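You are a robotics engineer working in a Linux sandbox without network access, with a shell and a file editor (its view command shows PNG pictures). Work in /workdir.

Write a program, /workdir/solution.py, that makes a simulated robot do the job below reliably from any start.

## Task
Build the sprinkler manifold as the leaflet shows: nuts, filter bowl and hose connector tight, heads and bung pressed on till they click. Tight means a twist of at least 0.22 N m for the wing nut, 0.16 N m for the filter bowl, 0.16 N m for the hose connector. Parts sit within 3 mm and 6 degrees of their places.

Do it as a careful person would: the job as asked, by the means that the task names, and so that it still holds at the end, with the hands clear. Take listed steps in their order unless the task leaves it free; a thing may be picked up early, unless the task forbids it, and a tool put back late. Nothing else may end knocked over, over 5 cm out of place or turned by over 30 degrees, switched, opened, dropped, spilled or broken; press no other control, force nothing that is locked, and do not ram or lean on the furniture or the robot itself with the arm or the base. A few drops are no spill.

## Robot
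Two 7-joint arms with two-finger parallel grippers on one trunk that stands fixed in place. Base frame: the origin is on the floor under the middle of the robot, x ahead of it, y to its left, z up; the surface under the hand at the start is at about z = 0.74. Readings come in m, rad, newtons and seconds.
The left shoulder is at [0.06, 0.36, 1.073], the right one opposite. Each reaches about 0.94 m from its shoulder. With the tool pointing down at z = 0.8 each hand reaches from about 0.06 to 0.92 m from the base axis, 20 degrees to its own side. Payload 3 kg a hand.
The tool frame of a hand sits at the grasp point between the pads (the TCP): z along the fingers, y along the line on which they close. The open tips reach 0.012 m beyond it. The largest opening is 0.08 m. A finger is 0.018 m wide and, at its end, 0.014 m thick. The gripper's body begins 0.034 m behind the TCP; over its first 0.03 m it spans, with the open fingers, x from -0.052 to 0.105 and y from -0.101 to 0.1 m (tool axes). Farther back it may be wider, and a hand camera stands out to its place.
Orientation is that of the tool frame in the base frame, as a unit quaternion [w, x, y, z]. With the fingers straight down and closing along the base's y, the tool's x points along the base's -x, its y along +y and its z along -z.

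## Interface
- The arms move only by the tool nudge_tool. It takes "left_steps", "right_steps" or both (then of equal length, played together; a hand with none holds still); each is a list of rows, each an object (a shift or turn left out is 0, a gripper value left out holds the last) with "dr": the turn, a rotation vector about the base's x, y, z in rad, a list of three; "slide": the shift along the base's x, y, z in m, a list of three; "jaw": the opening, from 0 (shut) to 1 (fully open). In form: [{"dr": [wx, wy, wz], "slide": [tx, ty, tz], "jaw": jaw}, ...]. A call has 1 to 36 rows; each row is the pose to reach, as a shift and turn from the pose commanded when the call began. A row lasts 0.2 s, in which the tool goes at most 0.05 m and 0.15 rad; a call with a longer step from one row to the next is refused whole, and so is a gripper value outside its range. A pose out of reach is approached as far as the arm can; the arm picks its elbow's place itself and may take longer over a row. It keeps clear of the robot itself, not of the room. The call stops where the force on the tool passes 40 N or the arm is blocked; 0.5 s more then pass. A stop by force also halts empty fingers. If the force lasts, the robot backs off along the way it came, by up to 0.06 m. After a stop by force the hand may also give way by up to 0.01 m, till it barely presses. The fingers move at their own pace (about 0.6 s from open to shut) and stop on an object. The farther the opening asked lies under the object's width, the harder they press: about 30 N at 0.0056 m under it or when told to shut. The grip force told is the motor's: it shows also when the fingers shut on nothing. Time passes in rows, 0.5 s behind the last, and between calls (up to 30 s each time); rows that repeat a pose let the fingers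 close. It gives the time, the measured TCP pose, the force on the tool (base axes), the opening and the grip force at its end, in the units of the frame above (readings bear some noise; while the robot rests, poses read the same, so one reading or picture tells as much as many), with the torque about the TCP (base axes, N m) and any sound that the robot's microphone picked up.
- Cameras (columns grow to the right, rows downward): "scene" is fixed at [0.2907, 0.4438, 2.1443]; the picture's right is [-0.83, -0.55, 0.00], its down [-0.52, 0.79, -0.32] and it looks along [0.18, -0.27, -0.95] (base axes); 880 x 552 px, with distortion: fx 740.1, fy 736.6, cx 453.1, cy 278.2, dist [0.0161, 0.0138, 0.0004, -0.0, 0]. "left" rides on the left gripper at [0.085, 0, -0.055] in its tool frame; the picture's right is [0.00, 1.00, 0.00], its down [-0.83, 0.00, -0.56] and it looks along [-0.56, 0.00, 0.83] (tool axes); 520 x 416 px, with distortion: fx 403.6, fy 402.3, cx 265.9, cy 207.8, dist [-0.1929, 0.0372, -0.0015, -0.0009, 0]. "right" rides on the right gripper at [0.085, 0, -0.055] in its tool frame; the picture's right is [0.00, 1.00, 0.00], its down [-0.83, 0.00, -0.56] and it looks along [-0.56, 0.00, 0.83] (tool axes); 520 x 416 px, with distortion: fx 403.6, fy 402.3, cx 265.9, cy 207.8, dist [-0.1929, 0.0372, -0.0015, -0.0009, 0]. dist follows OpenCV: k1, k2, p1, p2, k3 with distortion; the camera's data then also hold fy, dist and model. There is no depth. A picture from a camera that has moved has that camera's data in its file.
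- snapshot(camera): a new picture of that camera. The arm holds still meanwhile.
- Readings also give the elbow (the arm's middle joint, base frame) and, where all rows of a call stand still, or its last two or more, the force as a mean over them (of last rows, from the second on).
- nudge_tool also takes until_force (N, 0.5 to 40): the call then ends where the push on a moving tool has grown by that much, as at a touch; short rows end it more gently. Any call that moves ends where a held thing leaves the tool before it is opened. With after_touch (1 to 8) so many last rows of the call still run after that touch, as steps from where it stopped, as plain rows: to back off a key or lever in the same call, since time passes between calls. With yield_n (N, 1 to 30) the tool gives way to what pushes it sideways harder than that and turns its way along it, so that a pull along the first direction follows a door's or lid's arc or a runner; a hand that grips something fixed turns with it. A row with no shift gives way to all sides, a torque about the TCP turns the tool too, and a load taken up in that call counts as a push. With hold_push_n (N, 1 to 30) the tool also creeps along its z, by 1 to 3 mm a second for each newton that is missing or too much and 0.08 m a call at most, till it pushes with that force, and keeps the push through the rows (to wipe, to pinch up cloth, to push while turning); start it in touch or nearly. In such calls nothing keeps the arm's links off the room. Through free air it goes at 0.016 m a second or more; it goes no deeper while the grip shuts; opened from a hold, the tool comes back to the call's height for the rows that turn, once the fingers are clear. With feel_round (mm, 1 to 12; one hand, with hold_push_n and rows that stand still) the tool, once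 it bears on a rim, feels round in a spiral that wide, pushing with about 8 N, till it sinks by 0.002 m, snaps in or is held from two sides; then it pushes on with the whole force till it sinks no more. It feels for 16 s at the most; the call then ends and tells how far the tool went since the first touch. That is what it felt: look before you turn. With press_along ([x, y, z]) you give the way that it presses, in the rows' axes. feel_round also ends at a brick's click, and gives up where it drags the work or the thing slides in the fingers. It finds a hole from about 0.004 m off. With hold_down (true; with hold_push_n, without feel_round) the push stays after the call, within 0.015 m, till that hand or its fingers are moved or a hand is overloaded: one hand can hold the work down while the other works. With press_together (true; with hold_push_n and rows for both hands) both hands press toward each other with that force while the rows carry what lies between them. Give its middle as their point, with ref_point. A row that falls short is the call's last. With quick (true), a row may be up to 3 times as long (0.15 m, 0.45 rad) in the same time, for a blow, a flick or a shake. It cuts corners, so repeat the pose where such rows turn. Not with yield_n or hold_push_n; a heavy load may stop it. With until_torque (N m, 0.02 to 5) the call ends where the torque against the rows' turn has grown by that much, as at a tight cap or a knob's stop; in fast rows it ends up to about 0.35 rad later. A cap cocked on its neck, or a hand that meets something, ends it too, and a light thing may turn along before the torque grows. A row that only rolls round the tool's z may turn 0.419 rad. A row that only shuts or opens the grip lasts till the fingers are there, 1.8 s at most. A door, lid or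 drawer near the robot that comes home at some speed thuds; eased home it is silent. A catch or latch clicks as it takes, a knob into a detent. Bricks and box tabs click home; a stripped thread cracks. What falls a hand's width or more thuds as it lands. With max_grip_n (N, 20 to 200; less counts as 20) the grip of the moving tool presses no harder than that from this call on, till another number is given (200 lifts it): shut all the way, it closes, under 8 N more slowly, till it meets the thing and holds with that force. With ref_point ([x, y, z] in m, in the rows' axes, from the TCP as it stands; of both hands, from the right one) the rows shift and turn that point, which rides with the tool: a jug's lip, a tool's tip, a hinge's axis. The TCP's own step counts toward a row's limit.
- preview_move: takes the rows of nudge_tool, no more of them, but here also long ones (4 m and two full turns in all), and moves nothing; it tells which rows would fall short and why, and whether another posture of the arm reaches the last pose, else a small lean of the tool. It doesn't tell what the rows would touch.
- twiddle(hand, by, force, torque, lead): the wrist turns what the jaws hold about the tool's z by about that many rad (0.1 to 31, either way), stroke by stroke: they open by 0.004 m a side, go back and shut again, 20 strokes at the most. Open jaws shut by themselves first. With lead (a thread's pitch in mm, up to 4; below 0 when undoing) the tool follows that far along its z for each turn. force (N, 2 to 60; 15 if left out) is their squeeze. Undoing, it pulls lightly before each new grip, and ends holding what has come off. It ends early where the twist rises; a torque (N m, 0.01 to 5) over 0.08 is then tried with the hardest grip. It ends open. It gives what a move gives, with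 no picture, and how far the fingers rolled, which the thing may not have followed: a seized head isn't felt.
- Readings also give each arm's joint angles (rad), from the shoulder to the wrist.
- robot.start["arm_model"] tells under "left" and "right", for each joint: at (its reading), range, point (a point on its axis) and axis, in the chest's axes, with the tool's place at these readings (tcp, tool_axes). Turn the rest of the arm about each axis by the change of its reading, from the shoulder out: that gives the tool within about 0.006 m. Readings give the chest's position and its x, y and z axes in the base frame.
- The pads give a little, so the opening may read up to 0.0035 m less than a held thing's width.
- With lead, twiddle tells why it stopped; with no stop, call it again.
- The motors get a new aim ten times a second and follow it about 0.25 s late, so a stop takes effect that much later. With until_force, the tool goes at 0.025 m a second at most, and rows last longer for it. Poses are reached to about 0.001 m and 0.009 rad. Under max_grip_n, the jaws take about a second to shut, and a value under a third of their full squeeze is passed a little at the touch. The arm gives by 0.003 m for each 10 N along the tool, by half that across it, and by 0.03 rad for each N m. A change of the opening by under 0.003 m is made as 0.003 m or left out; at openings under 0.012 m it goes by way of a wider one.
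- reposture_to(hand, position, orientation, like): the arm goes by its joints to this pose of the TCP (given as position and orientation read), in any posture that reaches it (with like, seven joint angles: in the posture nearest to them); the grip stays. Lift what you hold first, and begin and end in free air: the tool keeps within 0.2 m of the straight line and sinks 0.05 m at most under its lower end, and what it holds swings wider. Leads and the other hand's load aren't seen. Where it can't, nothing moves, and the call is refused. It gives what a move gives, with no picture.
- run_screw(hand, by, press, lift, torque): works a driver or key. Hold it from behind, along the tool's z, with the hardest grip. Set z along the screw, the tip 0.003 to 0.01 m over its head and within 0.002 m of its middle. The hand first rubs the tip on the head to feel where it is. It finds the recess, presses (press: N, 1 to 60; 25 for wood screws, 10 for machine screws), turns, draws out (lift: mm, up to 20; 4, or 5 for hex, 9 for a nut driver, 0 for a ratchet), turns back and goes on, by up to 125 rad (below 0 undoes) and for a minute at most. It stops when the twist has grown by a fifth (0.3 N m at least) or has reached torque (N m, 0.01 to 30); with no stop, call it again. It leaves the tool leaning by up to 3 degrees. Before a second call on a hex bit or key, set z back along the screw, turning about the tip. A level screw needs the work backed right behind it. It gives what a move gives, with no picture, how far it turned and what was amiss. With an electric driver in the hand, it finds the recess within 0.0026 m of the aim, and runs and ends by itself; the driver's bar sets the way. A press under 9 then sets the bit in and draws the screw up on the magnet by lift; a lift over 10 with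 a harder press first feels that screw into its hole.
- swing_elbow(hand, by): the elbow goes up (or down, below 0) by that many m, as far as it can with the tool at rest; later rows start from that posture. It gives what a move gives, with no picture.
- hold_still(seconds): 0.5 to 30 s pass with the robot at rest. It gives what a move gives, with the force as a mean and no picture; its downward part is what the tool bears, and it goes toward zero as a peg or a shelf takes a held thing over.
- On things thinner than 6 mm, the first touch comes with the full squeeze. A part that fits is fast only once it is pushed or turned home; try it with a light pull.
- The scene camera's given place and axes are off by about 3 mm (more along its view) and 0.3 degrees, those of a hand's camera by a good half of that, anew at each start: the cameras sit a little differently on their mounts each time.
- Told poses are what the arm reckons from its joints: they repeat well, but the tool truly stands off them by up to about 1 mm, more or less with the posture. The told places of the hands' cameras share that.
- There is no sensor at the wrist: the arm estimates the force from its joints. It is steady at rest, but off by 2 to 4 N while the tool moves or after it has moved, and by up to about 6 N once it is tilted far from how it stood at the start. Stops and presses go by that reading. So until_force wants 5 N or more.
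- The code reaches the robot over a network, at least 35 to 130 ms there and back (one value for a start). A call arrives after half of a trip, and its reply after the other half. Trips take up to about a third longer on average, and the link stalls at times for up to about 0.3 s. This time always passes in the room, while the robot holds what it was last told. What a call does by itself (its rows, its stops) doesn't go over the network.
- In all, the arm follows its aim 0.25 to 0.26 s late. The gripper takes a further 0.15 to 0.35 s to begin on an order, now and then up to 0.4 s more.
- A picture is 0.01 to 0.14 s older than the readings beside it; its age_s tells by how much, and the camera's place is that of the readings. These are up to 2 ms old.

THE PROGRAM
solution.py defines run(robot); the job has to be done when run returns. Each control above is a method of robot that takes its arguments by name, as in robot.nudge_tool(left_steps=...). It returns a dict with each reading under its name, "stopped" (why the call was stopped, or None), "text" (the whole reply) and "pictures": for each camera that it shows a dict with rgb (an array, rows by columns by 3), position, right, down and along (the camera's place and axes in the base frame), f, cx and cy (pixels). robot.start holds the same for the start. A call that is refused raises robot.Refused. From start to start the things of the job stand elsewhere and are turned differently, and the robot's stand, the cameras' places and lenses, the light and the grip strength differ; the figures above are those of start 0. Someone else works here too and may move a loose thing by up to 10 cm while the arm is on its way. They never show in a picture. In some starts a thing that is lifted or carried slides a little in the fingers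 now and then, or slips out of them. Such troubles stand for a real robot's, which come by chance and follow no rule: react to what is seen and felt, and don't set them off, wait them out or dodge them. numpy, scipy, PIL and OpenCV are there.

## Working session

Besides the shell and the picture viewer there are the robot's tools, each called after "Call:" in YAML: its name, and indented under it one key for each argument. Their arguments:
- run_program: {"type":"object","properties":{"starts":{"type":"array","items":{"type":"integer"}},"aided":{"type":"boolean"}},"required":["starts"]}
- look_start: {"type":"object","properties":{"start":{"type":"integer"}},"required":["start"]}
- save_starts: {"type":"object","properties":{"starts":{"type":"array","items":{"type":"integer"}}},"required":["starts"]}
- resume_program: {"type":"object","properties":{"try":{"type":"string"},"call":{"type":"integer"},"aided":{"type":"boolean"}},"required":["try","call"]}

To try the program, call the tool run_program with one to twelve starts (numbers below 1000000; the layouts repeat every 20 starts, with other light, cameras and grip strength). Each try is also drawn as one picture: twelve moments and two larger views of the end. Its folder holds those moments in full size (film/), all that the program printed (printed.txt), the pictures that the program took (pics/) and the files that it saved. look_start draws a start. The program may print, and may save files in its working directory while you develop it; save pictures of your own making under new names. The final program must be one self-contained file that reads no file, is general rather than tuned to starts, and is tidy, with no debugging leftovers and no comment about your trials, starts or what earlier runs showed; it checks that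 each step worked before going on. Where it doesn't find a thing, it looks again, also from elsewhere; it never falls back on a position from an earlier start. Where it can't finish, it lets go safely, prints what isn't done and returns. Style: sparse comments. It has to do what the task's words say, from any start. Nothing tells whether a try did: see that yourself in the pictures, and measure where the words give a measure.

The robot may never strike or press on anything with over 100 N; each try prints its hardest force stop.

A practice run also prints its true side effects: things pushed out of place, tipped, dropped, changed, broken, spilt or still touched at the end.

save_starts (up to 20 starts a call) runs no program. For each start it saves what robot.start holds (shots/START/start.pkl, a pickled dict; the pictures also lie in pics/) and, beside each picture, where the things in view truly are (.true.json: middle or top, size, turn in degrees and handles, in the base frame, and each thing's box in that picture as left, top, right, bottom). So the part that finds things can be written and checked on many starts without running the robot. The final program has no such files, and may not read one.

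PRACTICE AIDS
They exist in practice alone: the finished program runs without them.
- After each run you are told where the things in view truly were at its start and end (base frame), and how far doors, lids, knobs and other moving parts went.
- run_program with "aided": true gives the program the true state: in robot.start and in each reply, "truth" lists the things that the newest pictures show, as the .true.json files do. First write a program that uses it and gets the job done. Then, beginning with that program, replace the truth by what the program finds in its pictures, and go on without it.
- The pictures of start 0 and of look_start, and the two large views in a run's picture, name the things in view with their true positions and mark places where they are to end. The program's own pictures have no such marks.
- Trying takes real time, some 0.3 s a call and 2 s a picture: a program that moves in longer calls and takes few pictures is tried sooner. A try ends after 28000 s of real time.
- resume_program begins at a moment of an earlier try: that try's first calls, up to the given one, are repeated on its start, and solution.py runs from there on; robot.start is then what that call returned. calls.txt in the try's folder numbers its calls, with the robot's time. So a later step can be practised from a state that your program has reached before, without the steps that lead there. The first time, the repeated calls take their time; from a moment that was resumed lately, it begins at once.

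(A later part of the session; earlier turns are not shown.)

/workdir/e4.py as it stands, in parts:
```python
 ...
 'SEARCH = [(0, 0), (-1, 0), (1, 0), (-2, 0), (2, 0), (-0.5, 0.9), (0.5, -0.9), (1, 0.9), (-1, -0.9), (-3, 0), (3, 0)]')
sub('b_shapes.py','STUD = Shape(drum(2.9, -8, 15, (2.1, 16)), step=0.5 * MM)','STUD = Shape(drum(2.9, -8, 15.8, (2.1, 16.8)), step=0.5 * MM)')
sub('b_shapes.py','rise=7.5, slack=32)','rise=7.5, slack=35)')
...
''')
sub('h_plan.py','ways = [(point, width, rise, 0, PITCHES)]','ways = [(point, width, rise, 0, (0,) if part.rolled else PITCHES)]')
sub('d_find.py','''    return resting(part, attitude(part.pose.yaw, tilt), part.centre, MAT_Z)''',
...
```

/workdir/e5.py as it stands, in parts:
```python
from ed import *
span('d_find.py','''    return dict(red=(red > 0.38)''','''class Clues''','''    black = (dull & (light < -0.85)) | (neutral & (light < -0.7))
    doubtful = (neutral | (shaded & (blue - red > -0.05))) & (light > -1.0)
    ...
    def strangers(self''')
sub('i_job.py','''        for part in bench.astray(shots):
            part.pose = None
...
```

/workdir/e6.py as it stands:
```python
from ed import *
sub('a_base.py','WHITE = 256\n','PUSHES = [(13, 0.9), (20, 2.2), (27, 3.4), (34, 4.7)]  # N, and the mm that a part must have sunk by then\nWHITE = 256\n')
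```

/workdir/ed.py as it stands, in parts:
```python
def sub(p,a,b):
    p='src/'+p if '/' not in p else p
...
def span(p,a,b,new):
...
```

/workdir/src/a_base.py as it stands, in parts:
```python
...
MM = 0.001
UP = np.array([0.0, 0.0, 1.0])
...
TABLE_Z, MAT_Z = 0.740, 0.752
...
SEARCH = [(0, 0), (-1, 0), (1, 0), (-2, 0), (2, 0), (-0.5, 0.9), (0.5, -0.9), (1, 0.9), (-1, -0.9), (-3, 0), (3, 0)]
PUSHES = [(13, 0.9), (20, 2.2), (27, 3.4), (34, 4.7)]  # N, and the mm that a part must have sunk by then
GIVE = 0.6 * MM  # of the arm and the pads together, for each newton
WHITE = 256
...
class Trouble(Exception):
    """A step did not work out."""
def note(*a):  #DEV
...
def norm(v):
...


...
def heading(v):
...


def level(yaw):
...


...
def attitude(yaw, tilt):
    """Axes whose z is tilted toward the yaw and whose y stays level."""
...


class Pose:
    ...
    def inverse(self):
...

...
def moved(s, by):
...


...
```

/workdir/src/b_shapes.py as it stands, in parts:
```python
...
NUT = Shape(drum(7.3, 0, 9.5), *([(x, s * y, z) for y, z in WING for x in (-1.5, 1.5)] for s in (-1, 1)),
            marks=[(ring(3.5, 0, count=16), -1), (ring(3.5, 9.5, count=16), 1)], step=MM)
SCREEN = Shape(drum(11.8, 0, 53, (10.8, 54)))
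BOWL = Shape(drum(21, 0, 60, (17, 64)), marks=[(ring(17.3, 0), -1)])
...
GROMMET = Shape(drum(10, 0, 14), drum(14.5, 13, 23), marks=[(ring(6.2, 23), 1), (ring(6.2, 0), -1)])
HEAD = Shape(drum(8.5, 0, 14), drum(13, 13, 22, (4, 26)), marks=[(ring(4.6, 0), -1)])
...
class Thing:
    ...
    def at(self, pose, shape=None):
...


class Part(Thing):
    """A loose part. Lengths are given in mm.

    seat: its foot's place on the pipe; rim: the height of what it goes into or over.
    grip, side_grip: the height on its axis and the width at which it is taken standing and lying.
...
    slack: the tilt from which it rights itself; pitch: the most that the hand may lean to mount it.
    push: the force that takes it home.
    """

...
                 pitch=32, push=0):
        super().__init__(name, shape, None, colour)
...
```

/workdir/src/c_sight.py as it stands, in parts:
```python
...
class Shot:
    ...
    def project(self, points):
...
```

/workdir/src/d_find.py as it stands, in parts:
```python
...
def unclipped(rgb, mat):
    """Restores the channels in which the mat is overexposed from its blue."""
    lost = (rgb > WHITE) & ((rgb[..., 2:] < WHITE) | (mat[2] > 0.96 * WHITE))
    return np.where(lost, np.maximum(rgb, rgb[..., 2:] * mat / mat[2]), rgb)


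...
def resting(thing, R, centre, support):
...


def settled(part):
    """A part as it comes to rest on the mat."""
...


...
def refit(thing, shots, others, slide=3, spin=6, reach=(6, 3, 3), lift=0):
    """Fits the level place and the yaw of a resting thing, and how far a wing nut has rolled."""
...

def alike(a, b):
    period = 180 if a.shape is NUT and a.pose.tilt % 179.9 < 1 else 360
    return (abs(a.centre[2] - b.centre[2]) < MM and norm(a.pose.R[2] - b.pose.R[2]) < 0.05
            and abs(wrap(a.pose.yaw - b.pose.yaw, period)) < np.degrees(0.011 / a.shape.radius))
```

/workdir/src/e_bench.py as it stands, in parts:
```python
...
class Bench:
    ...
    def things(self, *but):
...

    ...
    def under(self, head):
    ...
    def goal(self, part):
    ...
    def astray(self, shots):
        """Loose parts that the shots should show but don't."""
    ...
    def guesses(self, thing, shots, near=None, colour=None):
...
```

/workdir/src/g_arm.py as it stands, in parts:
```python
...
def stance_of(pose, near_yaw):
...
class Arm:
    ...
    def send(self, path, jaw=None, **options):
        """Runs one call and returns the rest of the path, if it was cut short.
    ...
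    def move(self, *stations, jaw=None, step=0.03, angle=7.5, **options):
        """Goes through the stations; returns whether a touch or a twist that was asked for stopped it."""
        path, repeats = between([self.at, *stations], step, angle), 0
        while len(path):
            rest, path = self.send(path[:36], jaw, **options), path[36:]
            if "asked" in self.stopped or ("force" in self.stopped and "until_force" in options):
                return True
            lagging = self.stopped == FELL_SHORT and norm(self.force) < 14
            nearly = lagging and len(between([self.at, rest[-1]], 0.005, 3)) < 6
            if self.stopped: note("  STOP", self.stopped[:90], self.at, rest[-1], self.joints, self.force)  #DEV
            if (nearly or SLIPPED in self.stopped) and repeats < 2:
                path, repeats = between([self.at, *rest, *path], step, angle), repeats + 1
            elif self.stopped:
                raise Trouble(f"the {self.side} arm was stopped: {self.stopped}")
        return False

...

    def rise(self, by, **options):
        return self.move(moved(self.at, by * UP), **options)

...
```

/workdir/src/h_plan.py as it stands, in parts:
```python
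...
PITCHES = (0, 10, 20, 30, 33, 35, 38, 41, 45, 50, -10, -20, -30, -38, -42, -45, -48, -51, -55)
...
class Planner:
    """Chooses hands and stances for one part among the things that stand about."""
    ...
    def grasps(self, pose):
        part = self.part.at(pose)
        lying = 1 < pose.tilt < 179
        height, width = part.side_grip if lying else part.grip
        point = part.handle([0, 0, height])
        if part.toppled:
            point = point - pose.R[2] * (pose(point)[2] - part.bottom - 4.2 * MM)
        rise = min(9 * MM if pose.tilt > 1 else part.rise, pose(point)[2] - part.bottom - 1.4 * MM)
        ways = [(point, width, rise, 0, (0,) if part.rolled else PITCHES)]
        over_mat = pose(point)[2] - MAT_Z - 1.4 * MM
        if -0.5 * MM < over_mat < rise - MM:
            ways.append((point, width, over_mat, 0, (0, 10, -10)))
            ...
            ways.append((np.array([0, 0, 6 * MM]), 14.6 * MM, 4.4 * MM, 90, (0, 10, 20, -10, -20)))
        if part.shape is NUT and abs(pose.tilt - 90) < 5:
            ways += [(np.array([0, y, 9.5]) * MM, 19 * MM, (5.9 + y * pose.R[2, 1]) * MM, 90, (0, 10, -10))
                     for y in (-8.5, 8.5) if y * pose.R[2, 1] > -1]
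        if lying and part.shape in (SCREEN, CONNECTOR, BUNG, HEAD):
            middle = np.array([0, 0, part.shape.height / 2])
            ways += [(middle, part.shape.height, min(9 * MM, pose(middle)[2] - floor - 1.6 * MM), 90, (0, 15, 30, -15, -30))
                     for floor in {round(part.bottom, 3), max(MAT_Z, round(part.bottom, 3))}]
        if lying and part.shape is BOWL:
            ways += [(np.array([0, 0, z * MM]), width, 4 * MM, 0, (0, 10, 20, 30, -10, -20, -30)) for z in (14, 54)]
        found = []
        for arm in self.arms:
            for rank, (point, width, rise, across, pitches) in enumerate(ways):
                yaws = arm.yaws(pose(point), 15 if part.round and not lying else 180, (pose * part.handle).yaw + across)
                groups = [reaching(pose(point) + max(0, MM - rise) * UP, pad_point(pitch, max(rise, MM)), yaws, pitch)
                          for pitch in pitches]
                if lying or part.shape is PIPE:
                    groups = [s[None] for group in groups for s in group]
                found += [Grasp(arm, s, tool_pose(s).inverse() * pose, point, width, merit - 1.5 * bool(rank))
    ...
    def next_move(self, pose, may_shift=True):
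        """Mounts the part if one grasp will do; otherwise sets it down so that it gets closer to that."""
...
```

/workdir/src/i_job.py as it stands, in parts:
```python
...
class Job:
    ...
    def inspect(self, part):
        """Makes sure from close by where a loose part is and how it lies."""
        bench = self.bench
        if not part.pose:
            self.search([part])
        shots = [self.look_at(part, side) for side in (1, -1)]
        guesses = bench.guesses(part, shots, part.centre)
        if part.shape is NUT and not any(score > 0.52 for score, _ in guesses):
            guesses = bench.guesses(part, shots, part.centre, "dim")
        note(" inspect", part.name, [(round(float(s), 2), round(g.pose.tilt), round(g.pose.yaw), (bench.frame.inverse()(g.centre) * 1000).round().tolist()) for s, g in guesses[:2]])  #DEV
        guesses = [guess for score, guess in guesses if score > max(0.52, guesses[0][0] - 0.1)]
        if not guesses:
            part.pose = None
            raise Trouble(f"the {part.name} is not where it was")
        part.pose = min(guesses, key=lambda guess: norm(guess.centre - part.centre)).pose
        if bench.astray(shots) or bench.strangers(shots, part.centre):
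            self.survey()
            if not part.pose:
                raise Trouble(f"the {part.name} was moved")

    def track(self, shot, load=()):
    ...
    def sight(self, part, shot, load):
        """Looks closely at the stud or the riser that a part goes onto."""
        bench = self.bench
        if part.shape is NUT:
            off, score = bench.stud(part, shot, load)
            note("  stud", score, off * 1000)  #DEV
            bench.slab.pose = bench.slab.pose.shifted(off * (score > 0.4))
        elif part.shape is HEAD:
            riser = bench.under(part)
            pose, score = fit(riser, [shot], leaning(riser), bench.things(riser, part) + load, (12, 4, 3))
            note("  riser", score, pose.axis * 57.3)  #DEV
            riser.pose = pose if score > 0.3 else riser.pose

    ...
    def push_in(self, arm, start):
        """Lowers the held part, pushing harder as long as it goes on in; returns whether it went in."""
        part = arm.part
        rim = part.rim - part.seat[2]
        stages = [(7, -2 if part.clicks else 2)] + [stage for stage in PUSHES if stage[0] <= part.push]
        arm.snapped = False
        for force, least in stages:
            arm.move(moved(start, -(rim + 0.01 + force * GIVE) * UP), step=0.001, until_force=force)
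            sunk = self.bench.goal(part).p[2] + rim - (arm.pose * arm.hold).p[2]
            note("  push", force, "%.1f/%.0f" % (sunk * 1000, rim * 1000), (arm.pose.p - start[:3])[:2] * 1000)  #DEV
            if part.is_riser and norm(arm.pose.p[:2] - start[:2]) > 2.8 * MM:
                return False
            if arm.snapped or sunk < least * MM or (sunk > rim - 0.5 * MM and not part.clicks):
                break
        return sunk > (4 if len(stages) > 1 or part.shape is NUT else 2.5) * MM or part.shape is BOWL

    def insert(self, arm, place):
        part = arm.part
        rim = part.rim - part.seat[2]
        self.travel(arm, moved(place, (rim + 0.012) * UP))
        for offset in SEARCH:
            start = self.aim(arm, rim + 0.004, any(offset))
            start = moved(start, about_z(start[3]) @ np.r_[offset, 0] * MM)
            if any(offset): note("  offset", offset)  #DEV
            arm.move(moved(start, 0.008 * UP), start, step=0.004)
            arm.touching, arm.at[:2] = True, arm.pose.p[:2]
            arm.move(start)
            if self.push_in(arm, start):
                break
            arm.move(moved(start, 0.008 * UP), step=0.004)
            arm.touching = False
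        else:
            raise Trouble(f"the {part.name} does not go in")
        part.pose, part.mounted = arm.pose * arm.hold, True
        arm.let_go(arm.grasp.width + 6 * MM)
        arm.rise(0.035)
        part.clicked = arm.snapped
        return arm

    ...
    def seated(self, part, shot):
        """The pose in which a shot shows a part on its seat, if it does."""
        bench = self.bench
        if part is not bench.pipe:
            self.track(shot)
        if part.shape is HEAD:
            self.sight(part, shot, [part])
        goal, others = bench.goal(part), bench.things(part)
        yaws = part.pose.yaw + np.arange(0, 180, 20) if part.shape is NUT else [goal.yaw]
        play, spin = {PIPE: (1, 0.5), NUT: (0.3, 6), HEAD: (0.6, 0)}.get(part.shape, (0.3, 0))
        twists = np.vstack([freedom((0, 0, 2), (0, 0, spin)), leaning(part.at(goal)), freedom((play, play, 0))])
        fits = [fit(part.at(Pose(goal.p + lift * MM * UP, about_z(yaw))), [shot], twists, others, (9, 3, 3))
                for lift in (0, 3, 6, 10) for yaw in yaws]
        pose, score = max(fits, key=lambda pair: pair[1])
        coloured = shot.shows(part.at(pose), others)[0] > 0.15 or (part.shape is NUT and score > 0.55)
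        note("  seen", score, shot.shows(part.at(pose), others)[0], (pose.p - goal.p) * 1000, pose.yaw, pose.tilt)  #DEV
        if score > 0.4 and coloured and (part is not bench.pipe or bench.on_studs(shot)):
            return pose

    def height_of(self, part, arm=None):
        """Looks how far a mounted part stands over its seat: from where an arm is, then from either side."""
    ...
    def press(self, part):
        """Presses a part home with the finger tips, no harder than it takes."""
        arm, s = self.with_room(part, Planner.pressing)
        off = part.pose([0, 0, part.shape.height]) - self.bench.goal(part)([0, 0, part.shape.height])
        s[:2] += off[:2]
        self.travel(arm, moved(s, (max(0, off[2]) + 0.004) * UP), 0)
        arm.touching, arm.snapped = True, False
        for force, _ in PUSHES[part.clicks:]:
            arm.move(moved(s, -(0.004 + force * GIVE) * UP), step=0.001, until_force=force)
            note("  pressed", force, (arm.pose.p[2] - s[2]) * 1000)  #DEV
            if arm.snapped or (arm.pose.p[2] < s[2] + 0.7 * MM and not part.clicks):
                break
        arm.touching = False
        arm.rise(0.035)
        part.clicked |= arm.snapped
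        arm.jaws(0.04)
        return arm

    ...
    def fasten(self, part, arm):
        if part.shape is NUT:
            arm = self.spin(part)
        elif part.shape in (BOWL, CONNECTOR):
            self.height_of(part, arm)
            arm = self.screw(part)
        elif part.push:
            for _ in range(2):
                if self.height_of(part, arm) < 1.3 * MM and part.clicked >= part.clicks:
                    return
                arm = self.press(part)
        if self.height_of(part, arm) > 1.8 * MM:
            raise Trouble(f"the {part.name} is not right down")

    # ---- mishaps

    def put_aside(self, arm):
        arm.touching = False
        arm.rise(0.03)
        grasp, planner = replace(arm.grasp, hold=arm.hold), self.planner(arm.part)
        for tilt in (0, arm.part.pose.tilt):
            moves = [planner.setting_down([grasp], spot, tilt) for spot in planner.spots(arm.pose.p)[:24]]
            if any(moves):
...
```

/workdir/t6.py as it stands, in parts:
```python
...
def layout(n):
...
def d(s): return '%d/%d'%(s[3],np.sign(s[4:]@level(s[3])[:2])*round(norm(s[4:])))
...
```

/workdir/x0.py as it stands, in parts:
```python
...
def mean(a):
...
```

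```bash
cd /workdir; python3 st.py '04[12]' 'bung' | cut -c1-70 | tr '\n' '|'; cat > e7.py <<'E'
from ed import *
sub('a_base.py',"PUSHES = [(13, 0.9), (20, 2.2), (27, 3.4), (34, 4.7)]","PUSHES = [(7, 0.3), (13, 2.8), (20, 5.3), (27, 6), (34, 6)]")
span('i_job.py',"        stages = [(7, -2","    def insert(",'''        arm.snapped = False
        for force, least in PUSHES:
            arm.move(moved(start, -(rim + 0.01 + force * GIVE) * UP), step=0.001, until_force=force)
            sunk = self.bench.goal(part).p[2] + rim - (arm.pose * arm.hold).p[2]
            note("  push", force, "%.1f/%.0f" % (sunk * 1000, rim * 1000), (arm.pose.p - start[:3])[:2] * 1000)  #DEV
            if not part.push:
                return sunk > (4 if part.shape is NUT else 2.5) * MM or part.shape is BOWL
            buckled = part.is_riser and norm(arm.pose.p[:2] - start[:2]) > 4 * MM
            if buckled or (sunk < least * MM and not arm.snapped):
                return False
            if arm.snapped or force >= part.push or (sunk > rim - 0.5 * MM and not part.clicks):
                return True

''')
sub('i_job.py',"""        if part.shape is HEAD:
            self.sight(part, shot, [part])
""","""        if part.shape is HEAD:
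            bench.under(part).pose = bench.goal(bench.under(part))
""")
sub('i_job.py',"HEAD: (0.6, 0)","HEAD: (0.5, 0)")
sub('i_job.py',"""        for force, _ in PUSHES[part.clicks:]:""","""        home = s[2] + (-1 if part.shape is GROMMET else 0.7) * MM
        for force, _ in PUSHES[1 + part.clicks:]:""")
sub('i_job.py',"arm.pose.p[2] < s[2] + 0.7 * MM and","arm.pose.p[2] < home and")
sub('i_job.py',"""                break
        arm.touching = False
""","""                break
        else:
            arm.bear_down(30)
            note("  pressed", 30, (arm.pose.p[2] - s[2]) * 1000, arm.force, arm.reply["text"][:300])  #DEV
        arm.touching = False
""")
sub('g_arm.py',"""    def rise(self""",'''    def bear_down(self, force):
        self.send(np.tile(self.at, (12, 1)), hold_push_n=force, press_along=[0, 0, -1])
        self.at, self.doubt = stance_of(self.pose, self.at[3]), 1.0

    def rise(self''')
sub('g_arm.py',"""            if "asked" in self.stopped or""","""            if "limit" in self.stopped: note("  FORCE", self.stopped[20:90])  #DEV
            if "asked" in self.stopped or""")
span('i_job.py',"            for _ in range(2):\n                if self.height_of","    # ---- mishaps",'''            for slack in (0.8, 1.2, 1.5) if part.shape is GROMMET else (1.4, 1.4):
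                above = self.height_of(part, arm)
                if part.clicked if part.clicks else above < slack * MM:
                    return
                arm = self.press(part)
        if self.height_of(part, arm) > 1.8 * MM and not part.clicked:
            raise Trouble(f"the {part.name} is not right down")

''')
sub('d_find.py',"""    lost = (rgb > WHITE) & ((rgb[..., 2:] < WHITE) | (mat[2] > 0.96 * WHITE))
""","""    lost = (rgb > WHITE) & ((rgb[..., 2:] < min(WHITE, 1.28 * mat[2])) | (mat[2] > 0.96 * WHITE))
""")
sub('d_find.py',"""def alike(a, b):""",'''def right_way_round(bowl, shots, known):
    """A lying bowl, with its closed end told by the ribs there."""
    def ribbing(shot, low):
        toward = heading(bowl.pose.inverse()(shot.pose.p))
        points = (20.5 * level(toward + np.arange(-60, 61)) + np.arange(low, low + 18)[:, None, None] * UP) * MM
        grey = np.sqrt(shot.rgb.mean(2, dtype=np.float32))
        profile = cv2.remap(grey, shot.project(bowl.pose(points)).astype(np.float32), None, cv2.INTER_LINEAR).mean(0)
        return np.abs(profile - gaussian_filter1d(profile, 3)).mean()

    yaw = bowl.pose.yaw + 180 * (sum(ribbing(shot, 8) - ribbing(shot, 38) for shot in shots) > 0)
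    starts = [resting(bowl, attitude(yaw, 90), bowl.centre + off * MM * level(yaw), bowl.bottom) for off in (-5, 0, 5)]
    return max((refit(start, shots, known) for start in starts), key=lambda pair: pair[1])[0]


def alike(a, b):''')
span('i_job.py',"        guesses = [guess for score, guess in guesses if score > max(0.52","        if bench.astray(shots) or",'''        guesses = [guess for score, guess in guesses if score > max(0.52, guesses[0][0] - 0.1)]
        unmoved, edges = refit(part, shots, bench.things(part))
        if not guesses: note("  unmoved", edges)  #DEV
        if not guesses and edges < 0.58:
            part.pose = None
            raise Trouble(f"the {part.name} is not where it was")
        part.pose = min(guesses, key=lambda guess: norm(guess.centre - part.centre), default=unmoved).pose
        if part.shape is BOWL and 1 < part.pose.tilt < 179:
            part.pose = right_way_round(part, shots, bench.things(part)).pose
''')
sub('h_plan.py',"part.side_grip if lying else part.grip","part.side_grip if pose.tilt > 1 else part.grip")
sub('h_plan.py',"""        if lying and part.shape is BOWL:
            ways += [(np.array([0, 0, z * MM]), width, 4 * MM, 0, (0, 10, 20, 30, -10, -20, -30)) for z in (14, 54)]
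""","""        if part.shape is BOWL and pose.tilt > 1:
            ways += [(np.array([0, 0, z * MM]), width, (4 if lying else 9) * MM, 0, PITCHES) for z in (17, 54)]
""")
sub('b_shapes.py',"at which it is taken standing and lying.","at which it is taken upright and otherwise.")
E
./py e7.py; cat > q4.py <<'E'
from t6 import *
B,A=layout(2)
for p in B.parts[:3]: p.mounted=True; p.pose=B.goal(p)
for k in (3,4,5,6,7,13):
  p=B.parts[k]; old=p.pose
  for u,v in ((-298,-156),(-60,-130),(100,-150)):
   for tilt in (180,)+p.lying[1:]:
    p.pose=resting(p,attitude(20,tilt),B.frame([u*MM,v*MM,0]),MAT_Z).pose; o=[]
    if p.shape is SCREEN: p.pose=resting(p,attitude(20,90),B.frame([u*MM,v*MM,0]),MAT_Z).pose
    for _ in range(5):
        m=Planner(B,A,p).next_move(p.pose); o.append(m and '%s %s>%s z%d m%.1f'%(m.grasp.arm.side[0],d(m.grasp.stance),d(m.place),m.grasp.point[2]*1000,m.merit))
        if not m or m.final: break
        p.pose=settled(p.at(m.landing)).pose
    print(p.name[:8],tilt,o,flush=True)
  p.pose=old
E
./py q4.py
```

```text
103 bung r15/0 12.3 12.3 12.4 13.3 13.4(1.2,0.3) * S0.68/0.79/0.5 P20:|104 bung l-30/10 12.6 12.6 * 14.0 S0.72/0.5/0.3|105 bung l-45/10 12.1 12.1 * 13.3 S0.74/0.66/-0.0|106 bung l-30/10 12.3 12.4 * 14.0 S0.6/0.62/0.4|107 bung r75/10 12.5 12.5 * 14.1 S0.74/0.88/0.1|108 bung l60/-10 12.3 12.3 12.4 * 13.5 S0.79/0.91/-0.1|109 bung l-30/30 12.6 12.6 * 13.7 S0.73/0.71/0.3|110 bung l-45/0 13.0 12.9 * 14.0 S0.76/0.72/0.3|111 bung r45/10 12.7 12.7 12.5 * 13.7 S0.73/0.87/0.2|112 bung r15/0 12.7 12.7 12.8 * 13.9 S0.73/0.89/0.2|113 bung l-30/10 12.6 12.6 12.7 * 14.4 S0.75/0.69/0.2|114 bung l-60/30 12.5 12.5 12.6 * 13.9 S0.69/0.57/0.2|115 bung l-30/10 12.4 12.4 * 13.6 S0.73/0.45/0.5|116 bung l-30/-10 12.4 12.4 12.6 * 14.2 S0.77/0.87/0.1|117 bung r75/20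 12.0 12.0 * 13.6 S0.72/0.89/0.4|118 bung l-30/0 1.6 12.8 * 14.1 S0.66/0.88/0.4|119 bung r30/0 12.3 12.3 12.5 * 14.5 S0.76/0.89/0.3|120 bung l-45/0 12.7 12.7 12.8 * 13.9 S0.79/0.72/0.2|121 bung r-45/20 12.6 12.7 * 13.8 S0.71/0.85/0.2|filter s 180 ['l 20/-45>-120/43 z45 m4.8', 'l -29/-10>-15/-10 z45 m7.7']
filter s 180 ['r 20/0>185/0 z45 m3.4', 'r 5/30>120/-58 z45 m3.9', 'l -30/-10>-15/-10 z45 m7.7']
filter s 180 ['l 20/-30>-120/52 z45 m4.5', 'l -29/-10>-15/-10 z45 m7.7']
filter b 180 ['l 5/-55>-120/35 z17 m3.3', 'l -119/-48>-120/38 z45 m4.6', 'l -29/-10>-15/-10 z50 m7.8']
filter b 180 ['l -115/41>-30/-49 z17 m3.3', 'r 150/-45>120/37 z45 m4.5', 'l -29/-10>-15/-10 z50 m7.7']
filter b 180 ['l -130/41>-30/-49 z17 m3.3', 'r 150/-45>120/37 z45 m4.5', 'l -30/-10>-15/-10 z50 m7.7']
bung 180 ['l -115/30>-150/-60 z20 m3.8', 'l -150/20>-120/-58 z20 m4.3', 'r 45/0>30/0 z20 m8.1']
bung 71 ['l 20/-42>-75/29 z20 m3.0']
bung 180 ['r 5/33>150/-57 z20 m3.3', 'r 150/-51>120/31 z20 m4.1', 'l -45/0>-30/0 z20 m8.0']
bung 71 ['l 20/-30>-120/37 z20 m4.5', 'r 45/0>30/0 z20 m8.1']
bung 180 ['l -115/30>-150/-60 z20 m3.8', 'l -150/20>-120/-58 z20 m4.3', 'r 45/0>30/0 z20 m8.1']
bung 71 ['l 20/-42>-75/29 z20 m2.8']
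hose con 180 ['l -100/41>-120/-49 z19 m3.5', 'l -120/30>-90/-53 z19 m4.0', 'l -30/-10>-15/-10 z38 m7.5']
hose con 112 ['l -160/20>5/-2 z19 m3.4', 'r 5/33>120/-54 z19 m3.9', 'l -30/-10>-15/-10 z38 m7.5']
hose con 180 ['r 95/41>120/-49 z19 m3.6', 'r 119/-51>120/36 z19 m4.6', 'l -29/-10>-15/-10 z38 m7.6']
hose con 112 ['r 20/-20>185/2 z19 m3.4', 'r 5/30>120/-57 z19 m3.9', 'l -30/-10>-15/-10 z38 m7.6']
hose con 180 ['l -115/38>-120/-52 z19 m4.2', 'l -119/35>0/-48 z19 m4.7', 'l -30/-10>-15/-10 z38 m7.6']
hose con 112 ['r 200/10>50/-12 z19 m3.5', 'l -130/-55>-120/32 z19 m4.0', 'l -29/-10>-15/-10 z38 m7.6']
short ri 180 [None]
short ri 90 ['l 20/-45>-120/37 z19 m4.8', 'r 45/0>30/0 z19 m8.3']
short ri 180 [None]
short ri 90 ['r 20/-10>185/7 z19 m4.1', 'r 5/10>120/-55 z19 m4.6', 'r 44/0>30/0 z19 m8.3']
short ri 180 [None]
short ri 90 ['r 20/-42>120/36 z19 m4.3', 'l -44/0>-30/0 z19 m7.9']
green he 180 ['l -115/30>-150/-60 z17 m3.1', 'l -150/20>-150/-60 z17 m3.6', 'l -44/0>-30/0 z17 m7.9']
green he 90 ['l 20/-48>-120/35 z17 m4.4', 'r 45/0>30/0 z17 m8.3']
green he 180 ['r 5/33>150/-57 z17 m3.3', 'r 150/-55>105/35 z17 m4.2']
green he 90 ['r 20/0>185/16 z17 m3.9', 'r 5/10>120/-54 z17 m4.4', 'r 45/0>30/0 z17 m8.3']
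green he 180 ['l -115/30>-150/-60 z17 m3.1', 'l -150/20>-150/-60 z17 m3.6', 'l -44/0>-30/0 z17 m7.9']
green he 90 ['l 20/-45>-120/35 z17 m4.1', 'r 45/0>30/0 z17 m8.1']
```

```bash
cd /workdir && ls && wc -l src/* && cat build.sh && cat src/a_base.py src/b_shapes.py
```

```text
build.sh
c1.py
cal.pkl
cfg.json
cp.py
cr.py
dev.py
e1.py
e2.py
e3.py
e4.py
e5.py
e6.py
e7.py
ed.py
insp.py
l1.sh
last.sh
lg.py
lib0.py
mem.sh
mont.py
old
ov.py
pics
pv.py
py
q1.py
q2.py
q3.py
q4.py
q5.py
raw.py
rp.py
runs
shots
show.py
solution.py
src
st.py
start0
t1.py
t10.py
t11.py
t12.py
t13.py
t14.py
t15.py
t16.py
t17.py
t18.py
t19.py
t2.py
t20.py
t21.py
t22.py
t23.py
t24.py
t3.py
t4.py
t5.py
t6.py
t7.py
t8.py
t9.py
v
vis.py
x0.py
x1.py
x2.py
x3.py
x4.py
x5.py
x6.py
x7.py
   141 src/a_base.py
   215 src/b_shapes.py
   194 src/c_sight.py
   188 src/d_find.py
   160 src/e_bench.py
    63 src/f_room.py
   157 src/g_arm.py
   300 src/h_plan.py
   599 src/i_job.py
    83 src/z_dev.py
  2100 total
#!/bin/bash
# ./build.sh [final] ; cfg.json: {"resume": path, "stop": part name}
cd /workdir
if [ "$1" == final ]; then cat src/[a-y]_*.py | grep -v '#DEV$' | sed -E 's/^( *).*#DEVLINE (.*)$/\1\2/' > solution.py
else cat src/*.py > solution.py; echo "${1:-{\}}" > cfg.json; fi
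python3 -c "compile(open('solution.py').read(),'s','exec')"
"""Builds the sprinkler manifold in the order of its leaflet."""
from dataclasses import dataclass, replace
from functools import cached_property, partial
from itertools import combinations, islice

import cv2
import numpy as np
from scipy.ndimage import gaussian_filter1d
from scipy.spatial import ConvexHull
from scipy.spatial.transform import Rotation

MM = 0.001
UP = np.array([0.0, 0.0, 1.0])
DOWNWARD = np.diag([-1.0, 1.0, -1.0])
TABLE_Z, MAT_Z = 0.740, 0.752
CAMERA_AT = np.array([0.085, 0.0, -0.055])
CAMERA_ALONG = np.array([-0.56, 0.0, 0.83])
SEARCH = [(0, 0), (-1, 0), (1, 0), (-2, 0), (2, 0), (-0.5, 0.9), (0.5, -0.9), (1, 0.9), (-1, -0.9), (-3, 0), (3, 0)]
PUSHES = [(7, 0.3), (13, 2.8), (20, 5.3), (27, 6), (34, 6)]  # N, and the mm that a part must have sunk by then
GIVE = 0.6 * MM  # of the arm and the pads together, for each newton
WHITE = 256
SLIPPED, FELL_SHORT = "left the tool", "it fell short"
FORK_GAP, FORK_HEIGHT = 9.5 * MM, 11.5 * MM


class Trouble(Exception):
    """A step did not work out."""


def note(*a):  #DEV
    print(*[np.round(x, 2) if isinstance(x, (np.ndarray, float, tuple)) else x for x in a], file=LOG, flush=True)  #DEV
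LOG = None  #DEV
np.set_printoptions(suppress=True, linewidth=250)  #DEV
# ---------------------------------------------------------------- geometry (metres and degrees)

def turn(vector):
    return Rotation.from_rotvec(vector).as_matrix()


def rotvec(matrix):
    return Rotation.from_matrix(matrix).as_rotvec()


def norm(v):
    return np.linalg.norm(v, axis=-1)


def unit(v):
    return v / np.maximum(norm(v), 1e-12)[..., None]


def wrap(degrees, period=360.0):
    return (degrees + period / 2) % period - period / 2


def heading(v):
    return np.degrees(np.arctan2(v[..., 1], v[..., 0]))


def level(yaw):
    yaw = np.radians(yaw)
    return np.stack([np.cos(yaw), np.sin(yaw), 0 * yaw], -1)


def about_z(yaw):
    return turn(np.multiply.outer(np.radians(yaw), UP))


def attitude(yaw, tilt):
    """Axes whose z is tilted toward the yaw and whose y stays level."""
    return about_z(yaw) @ turn([0, np.radians(tilt), 0])


class Pose:
    def __init__(self, p=(0.0, 0.0, 0.0), R=np.eye(3)):
        self.p, self.R = np.array(p, float), np.array(R, float)

    def __call__(self, points):
        return np.asarray(points, float) @ self.R.T + self.p

    def __mul__(self, other):
        return Pose(self(other.p), self.R @ other.R)

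    def inverse(self):
        return Pose(-self.p @ self.R, self.R.T)

    def shifted(self, by):
        return Pose(self.p + by, self.R)

    @property
    def axis(self):
        return self.R[:, 2]

    @property
    def yaw(self):
        return heading(self.R[:, 1]) - 90

    @property
    def tilt(self):
        return np.degrees(np.arccos(np.clip(self.R[2, 2], -1, 1)))


def stance(p, yaw, pitch=0.0):
    """A tool pose as x, y, z, unwrapped yaw and the level vector by which the fingers lean.

    A positive pitch points the fingers along the yaw and lowers the camera.
    """
    yaw, pitch = np.broadcast_arrays(np.array(yaw, float), pitch)
    lean = level(yaw)[..., :2] * pitch[..., None]
    return np.concatenate([np.broadcast_to(p, yaw.shape + (3,)), yaw[..., None], lean], -1)


def tool_axes(s):
    return turn(np.radians(np.stack([s[..., 5], -s[..., 4], 0 * s[..., 3]], -1))) @ about_z(s[..., 3]) @ DOWNWARD


def tool_pose(s):
    return Pose(s[:3], tool_axes(s))


def moved(s, by):
    return s + np.r_[by, 0, 0, 0]


def reaching(point, pad, yaw, pitch):
    """Stances that bring a point of the tool to a point of the room."""
    s = stance(point, yaw, pitch)
    s[..., :3] -= tool_axes(s) @ pad
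    return s


def between(stations, step, angle):
    """Stances from the first station (left out) through the others."""
    path = []
    for a, b in zip(stations, stations[1:]):
        way = b - a
        count = int(np.ceil(max(norm(way[:3]) / step, (abs(way[3]) + norm(way[4:])) / angle, 0.1) - 1e-6))
        path += [a + way * k / count for k in range(1, count + 1)]


# ---------------------------------------------------------------- shapes (drawn in mm)

def ring(radius, z, x=0.0, y=0.0, count=32):
    a = (np.arange(count) + 0.5) * 2 * np.pi / count
    return np.column_stack([x + radius * np.cos(a), y + radius * np.sin(a), np.full(count, float(z))])


def drum(radius, bottom, top, *more, x=0.0, y=0.0):
    return np.vstack([ring(r, z, x, y) for r, z in ((radius, bottom), (radius, top), *more)])


def barrel(radius, left, right, height):
    return drum(radius, left, right)[:, [2, 1, 0]] + [0, 0, height]


def brick(xs, ys, zs):
    return np.array([(x, y, z) for x in xs for y in ys for z in zs], float)


def thinned(points, cell):
    return points[np.unique((points / cell).round(), axis=0, return_index=True)[1]]


class Shape:
    """A union of convex pieces; marks are level circles drawn on them, such as bores."""

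    def __init__(self, *pieces, marks=(), step=1.5 * MM):
        self.pieces = [np.array(piece, float) * MM for piece in pieces]
        self.marks, self.step = marks, step
        self.hulls = [ConvexHull(piece) for piece in self.pieces]
        self.planes = [np.unique(hull.equations.round(7), axis=0) for hull in self.hulls]
        self.corners = np.vstack(self.pieces)
        self.middle = (self.corners.min(0) + self.corners.max(0)) / 2
        self.radius = norm(self.corners - self.middle).max()
        self.height = self.corners[:, 2].max()

    @cached_property
    def edges(self):
        """Points on the edges, each with its direction and the normals of its two faces."""
        edges = []
        for hull in self.hulls:
            normals = hull.equations[:, :3]
            for i, (corners, others) in enumerate(zip(hull.simplices, hull.neighbors)):
                for k, j in enumerate(others):
                    if j > i and normals[i] @ normals[j] < 0.9999:
                        a, b = hull.points[np.delete(corners, k)]
                        count, way = int(np.ceil(norm(b - a) / self.step)), unit(b - a)
                        edges += [(a + (b - a) * (n + 0.5) / count, way, normals[i], normals[j]) for n in range(count)]
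        for mark, facing in self.marks:
            for a, b in zip(mark * MM, np.roll(mark, 1, 0) * MM):
                edges.append(((a + b) / 2, unit(b - a), facing * UP, facing * UP))
        edges = np.array(edges)
        depth = np.min([(edges[:, 0] @ e[:, :3].T + e[:, 3]).max(1) for e in self.planes], 0)
        return edges[depth > -0.3 * MM]

    @cached_property
    def skin(self):
        points = []
        for hull in self.hulls:
            for a, b, c in hull.points[hull.simplices]:
                count = int(max(norm(b - a), norm(c - a), norm(c - b)) / (3 * self.step)) + 1
                m, n = np.triu_indices(count + 1)
                points.append(a + (np.outer(m, b - a) + np.outer(count - n, c - a)) / count)
        return np.vstack([thinned(np.vstack(points), 3 * self.step), thinned(self.corners, 2 * MM)])

    def squeezed(self, across, share):
        M = np.eye(3) + (share - 1) * np.outer(across, across)
        return Shape(*(piece @ M / MM for piece in self.pieces), marks=[(mark @ M, side) for mark, side in self.marks])

    def outline(self, eye):
        """Points and directions of the edges that face the eye."""
        view = eye - self.edges[:, 0]
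        first, second = ((view * self.edges[:, k]).sum(1) > 0 for k in (2, 3))
        cosine = (self.edges[:, 2] * self.edges[:, 3]).sum(1)
        crease = (cosine < 0.75) | (cosine > 0.99995)
        return self.edges[(first != second) | (crease & first), :2].transpose(1, 0, 2)

    def hides(self, points, eye, margin):
        hidden = np.zeros(len(points), bool)
        way = eye - points
        near = norm(np.cross(self.middle - points, unit(way))) < self.radius + abs(margin)
        if near.any():
            for e in self.planes:
                gap, slope = points[near] @ e[:, :3].T + e[:, 3] - margin, way[near] @ e[:, :3].T
                cross = -gap / np.where(np.abs(slope) < 1e-9, 1e-9, slope)
                enter = np.where(slope < -1e-9, cross, 0).max(1).clip(0)
                hidden[near] |= enter < np.where(slope < -1e-9, 1, cross).min(1).clip(None, 1)
        return hidden


PORTS = dict(connector=-138, filter=-80, long=-20, short=35, medium=90, bung=140)
RISERS = dict(short=(80, "green"), medium=(100, "blue"), long=(120, "red"))
PORT_TOP, SLAB_TOP, STUD_TOP, LUG_TOP = 46, 25, 47, 6
STUD_X, STUD_Y, LUG_Y = 46, -35.7, -36
WING = [(6, 2.7), (12.2, 4.8), (16.9, 12.6), (15.8, 19), (9.9, 19), (6, 9.5)]

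STUD = Shape(drum(2.9, -8, 15.8, (2.1, 16.8)), step=0.5 * MM)
SLAB = Shape(brick((-169.7, 169.7), (-54.7, 54.7), (0, SLAB_TOP - 1.4)),
             *(STUD.corners / MM + (x, STUD_Y, SLAB_TOP + LUG_TOP) for x in (-STUD_X, STUD_X)))
PIPE = Shape(barrel(12.5, -150, 150, 16),
             *(barrel(15.5, x - 17.5, x + 17.5, 16) for x in PORTS.values()),
             *(drum(14.5, 15, PORT_TOP, x=x) for name, x in PORTS.items() if name != "filter"),
             drum(23, 31, 35.6, x=PORTS["filter"]), drum(16.6, 25, PORT_TOP, x=PORTS["filter"]),
             *(brick((x - 12, x + 12), (-48, 0), (0, LUG_TOP)) for x in (-STUD_X, STUD_X)),
             marks=[(ring(12.3 if name == "filter" else 10.3, PORT_TOP, x), 1) for name, x in PORTS.items()]
             + [(ring(3.6, LUG_TOP, x, LUG_Y, 16), 1) for x in (-STUD_X, STUD_X)])
NUT = Shape(drum(7.3, 0, 9.5), *([(x, s * y, z) for y, z in WING for x in (-1.5, 1.5)] for s in (-1, 1)),
            marks=[(ring(3.5, 0, count=16), -1), (ring(3.5, 9.5, count=16), 1)], step=MM)
SCREEN = Shape(drum(11.8, 0, 53, (10.8, 54)))
BOWL = Shape(drum(21, 0, 60, (17, 64)), marks=[(ring(17.3, 0), -1)])
CONNECTOR = Shape(drum(10, 0, 14), drum(16, 13, 26), drum(8, 25, 44, (6.5, 48)))
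BUNG = Shape(drum(10, 0, 14), drum(14.5, 13, 24.5, (13, 26)))
GROMMET = Shape(drum(10, 0, 14), drum(14.5, 13, 23), marks=[(ring(6.2, 23), 1), (ring(6.2, 0), -1)])
HEAD = Shape(drum(8.5, 0, 14), drum(13, 13, 22, (4, 26)), marks=[(ring(4.6, 0), -1)])
BLOCK = Shape(brick((-85, 85), (-25, 25), (0, 24)))

# These three are drawn round the slab's middle.
MAT = Shape(brick((-450, 450), (-202, 386), (-12, 0)))
TABLE = Shape(brick((-750, 750), (-222, 500), (-40, -12)))
LEAFLET = Shape([(x, y, z) for x in (-214, 214) for y, z in ((166, 0), (316, 274), (330, 0))])

FINGER = Shape(brick((-9, 9), (0, 14.5), (-6, 12)),
               np.vstack([brick((-9, 9), (6, 14.5), (6,)), brick((-10.5, 10.5), (11, 25.5), (-22, -34))]))
HAND = Shape(np.vstack([brick((-21, 21), (-102, 102), (-34,)), brick((-32, 32), (-102, 102), (-95,))]),
             brick((-53, -28), (-18, 18), (-46, -82)),
             brick((-13, 13), (-13, 13), (-13, 13)) @ turn([0, -0.594, 0]).T + [92, 0, -65],
             np.vstack([brick((22, 32), (-6, 6), (-88,)), brick((85, 95), (-6, 6), (-60,)), [(85, 0, -75)]]),
             np.vstack([drum(46, -95, -160), brick((-28, 28), (-98, 98), (-100, -145))]), step=2 * MM)


def riser_shape(length):
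    return Shape(drum(5.75, 0, 19), drum(12, 18, 26), drum(6.75, 25, length - 8.5),
                 drum(4.4, length - 10, length - 1, (3.6, length)))


class Thing:
    round = is_riser = False

    def __init__(self, name, shape, pose=None, colour=None):
        self.name, self.shape, self.pose, self.colour = name, shape, pose, colour

    @property
    def centre(self):
        return self.pose(self.shape.middle)

    @property
    def bottom(self):
        return self.pose(self.shape.corners)[:, 2].min()

    def at(self, pose, shape=None):
        twin = object.__new__(type(self))
        twin.__dict__.update(self.__dict__, pose=pose, shape=shape or self.shape)
        return twin


class Part(Thing):
    """A loose part. Lengths are given in mm.

    seat: its foot's place on the pipe; rim: the height of what it goes into or over.
    grip, side_grip: the height on its axis and the width at which it is taken upright and otherwise.
    rise: how far the fingers may reach below the grip; lying: the tilts at which it rests on its side.
    slack: the tilt from which it rights itself; pitch: the most that the hand may lean to mount it.
    push: the force that takes it home.
    """

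    def __init__(self, name, shape, colour, seat, rim, grip, rise=9, side_grip=None, lying=(90,), slack=0,
                 pitch=32, push=0):
        super().__init__(name, shape, None, colour)
        self.seat, self.rim, self.rise = np.array(seat) * MM, rim * MM, rise * MM
        self.grip, self.side_grip = np.array(grip) * MM, np.array(side_grip or grip) * MM
        self.lying, self.slack, self.pitch, self.push = lying, slack, pitch, push
        self.round, self.clicks = shape not in (NUT, PIPE), shape in (BUNG, HEAD)
        self.is_riser = name.endswith("riser")
        self.handle = Pose([PORTS["long"] * MM, 0, 0], about_z(90)) if shape is PIPE else Pose()
        self.mounted = self.clicked = self.done = False

    @property
    def rolled(self):
        """Whether this is a wing nut that has sunk onto one wing."""
        return self.shape is NUT and abs(self.pose.R[2, 1]) > 0.15

    @property
    def toppled(self):
        return self.rolled or (self.shape is NUT and 100 < self.pose.tilt < 140)


def parts_in_order():
    def port(name, z):
        return PORTS[name], 0, z

    parts = [Part("pipe", PIPE, "brown", (0, 0, 0), STUD_TOP - SLAB_TOP, (39.5, 29), rise=6.5)]
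    parts += [Part(f"{side} wing nut", NUT, "pale", (x, STUD_Y, LUG_TOP), STUD_TOP - SLAB_TOP, (14.5, 33),
                   rise=7.5, slack=35)
              for side, x in (("left", -STUD_X), ("right", STUD_X))]
    parts += [Part("filter screen", SCREEN, "yellow", port("filter", 36), PORT_TOP, (45, 23.5), slack=8),
              Part("filter bowl", BOWL, "black", port("filter", 36), PORT_TOP, (50, 42), side_grip=(45, 42), slack=12),
              Part("bung", BUNG, "pale", port("bung", 32.4), PORT_TOP, (20, 28), rise=5.5, lying=(90, 71),
                   slack=12, push=34),
              Part("hose connector", CONNECTOR, "orange", port("connector", 32), PORT_TOP, (38, 16),
                   side_grip=(19.5, 31), lying=(90, 112), slack=10)]
    parts += [Part(f"{name} riser's grommet", GROMMET, "black", port(name, 33), PORT_TOP, (19, 29), rise=4.5,
                   lying=(73, 90), slack=12, push=27) for name in RISERS]
    parts += [Part(f"{name} riser", riser_shape(length), "pale", port(name, 38), 56, (length - 24, 13.5),
                   lying=(90 + np.degrees(5.25 / (length - 35)),), pitch=56, push=34)
              for name, (length, _) in RISERS.items()]
    parts += [Part(f"{colour} head", HEAD, colour, port(name, length + 29), length + 38, (17.5, 25),
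                   lying=(74, 90), slack=10, pitch=35, push=34) for name, (length, colour) in RISERS.items()]
    return parts


def fingers(tool, opening):
    return [Thing("finger", FINGER, tool * Pose([0, side * opening / 2, 0], about_z(90 - 90 * side)))
            for side in (1, -1)]
```

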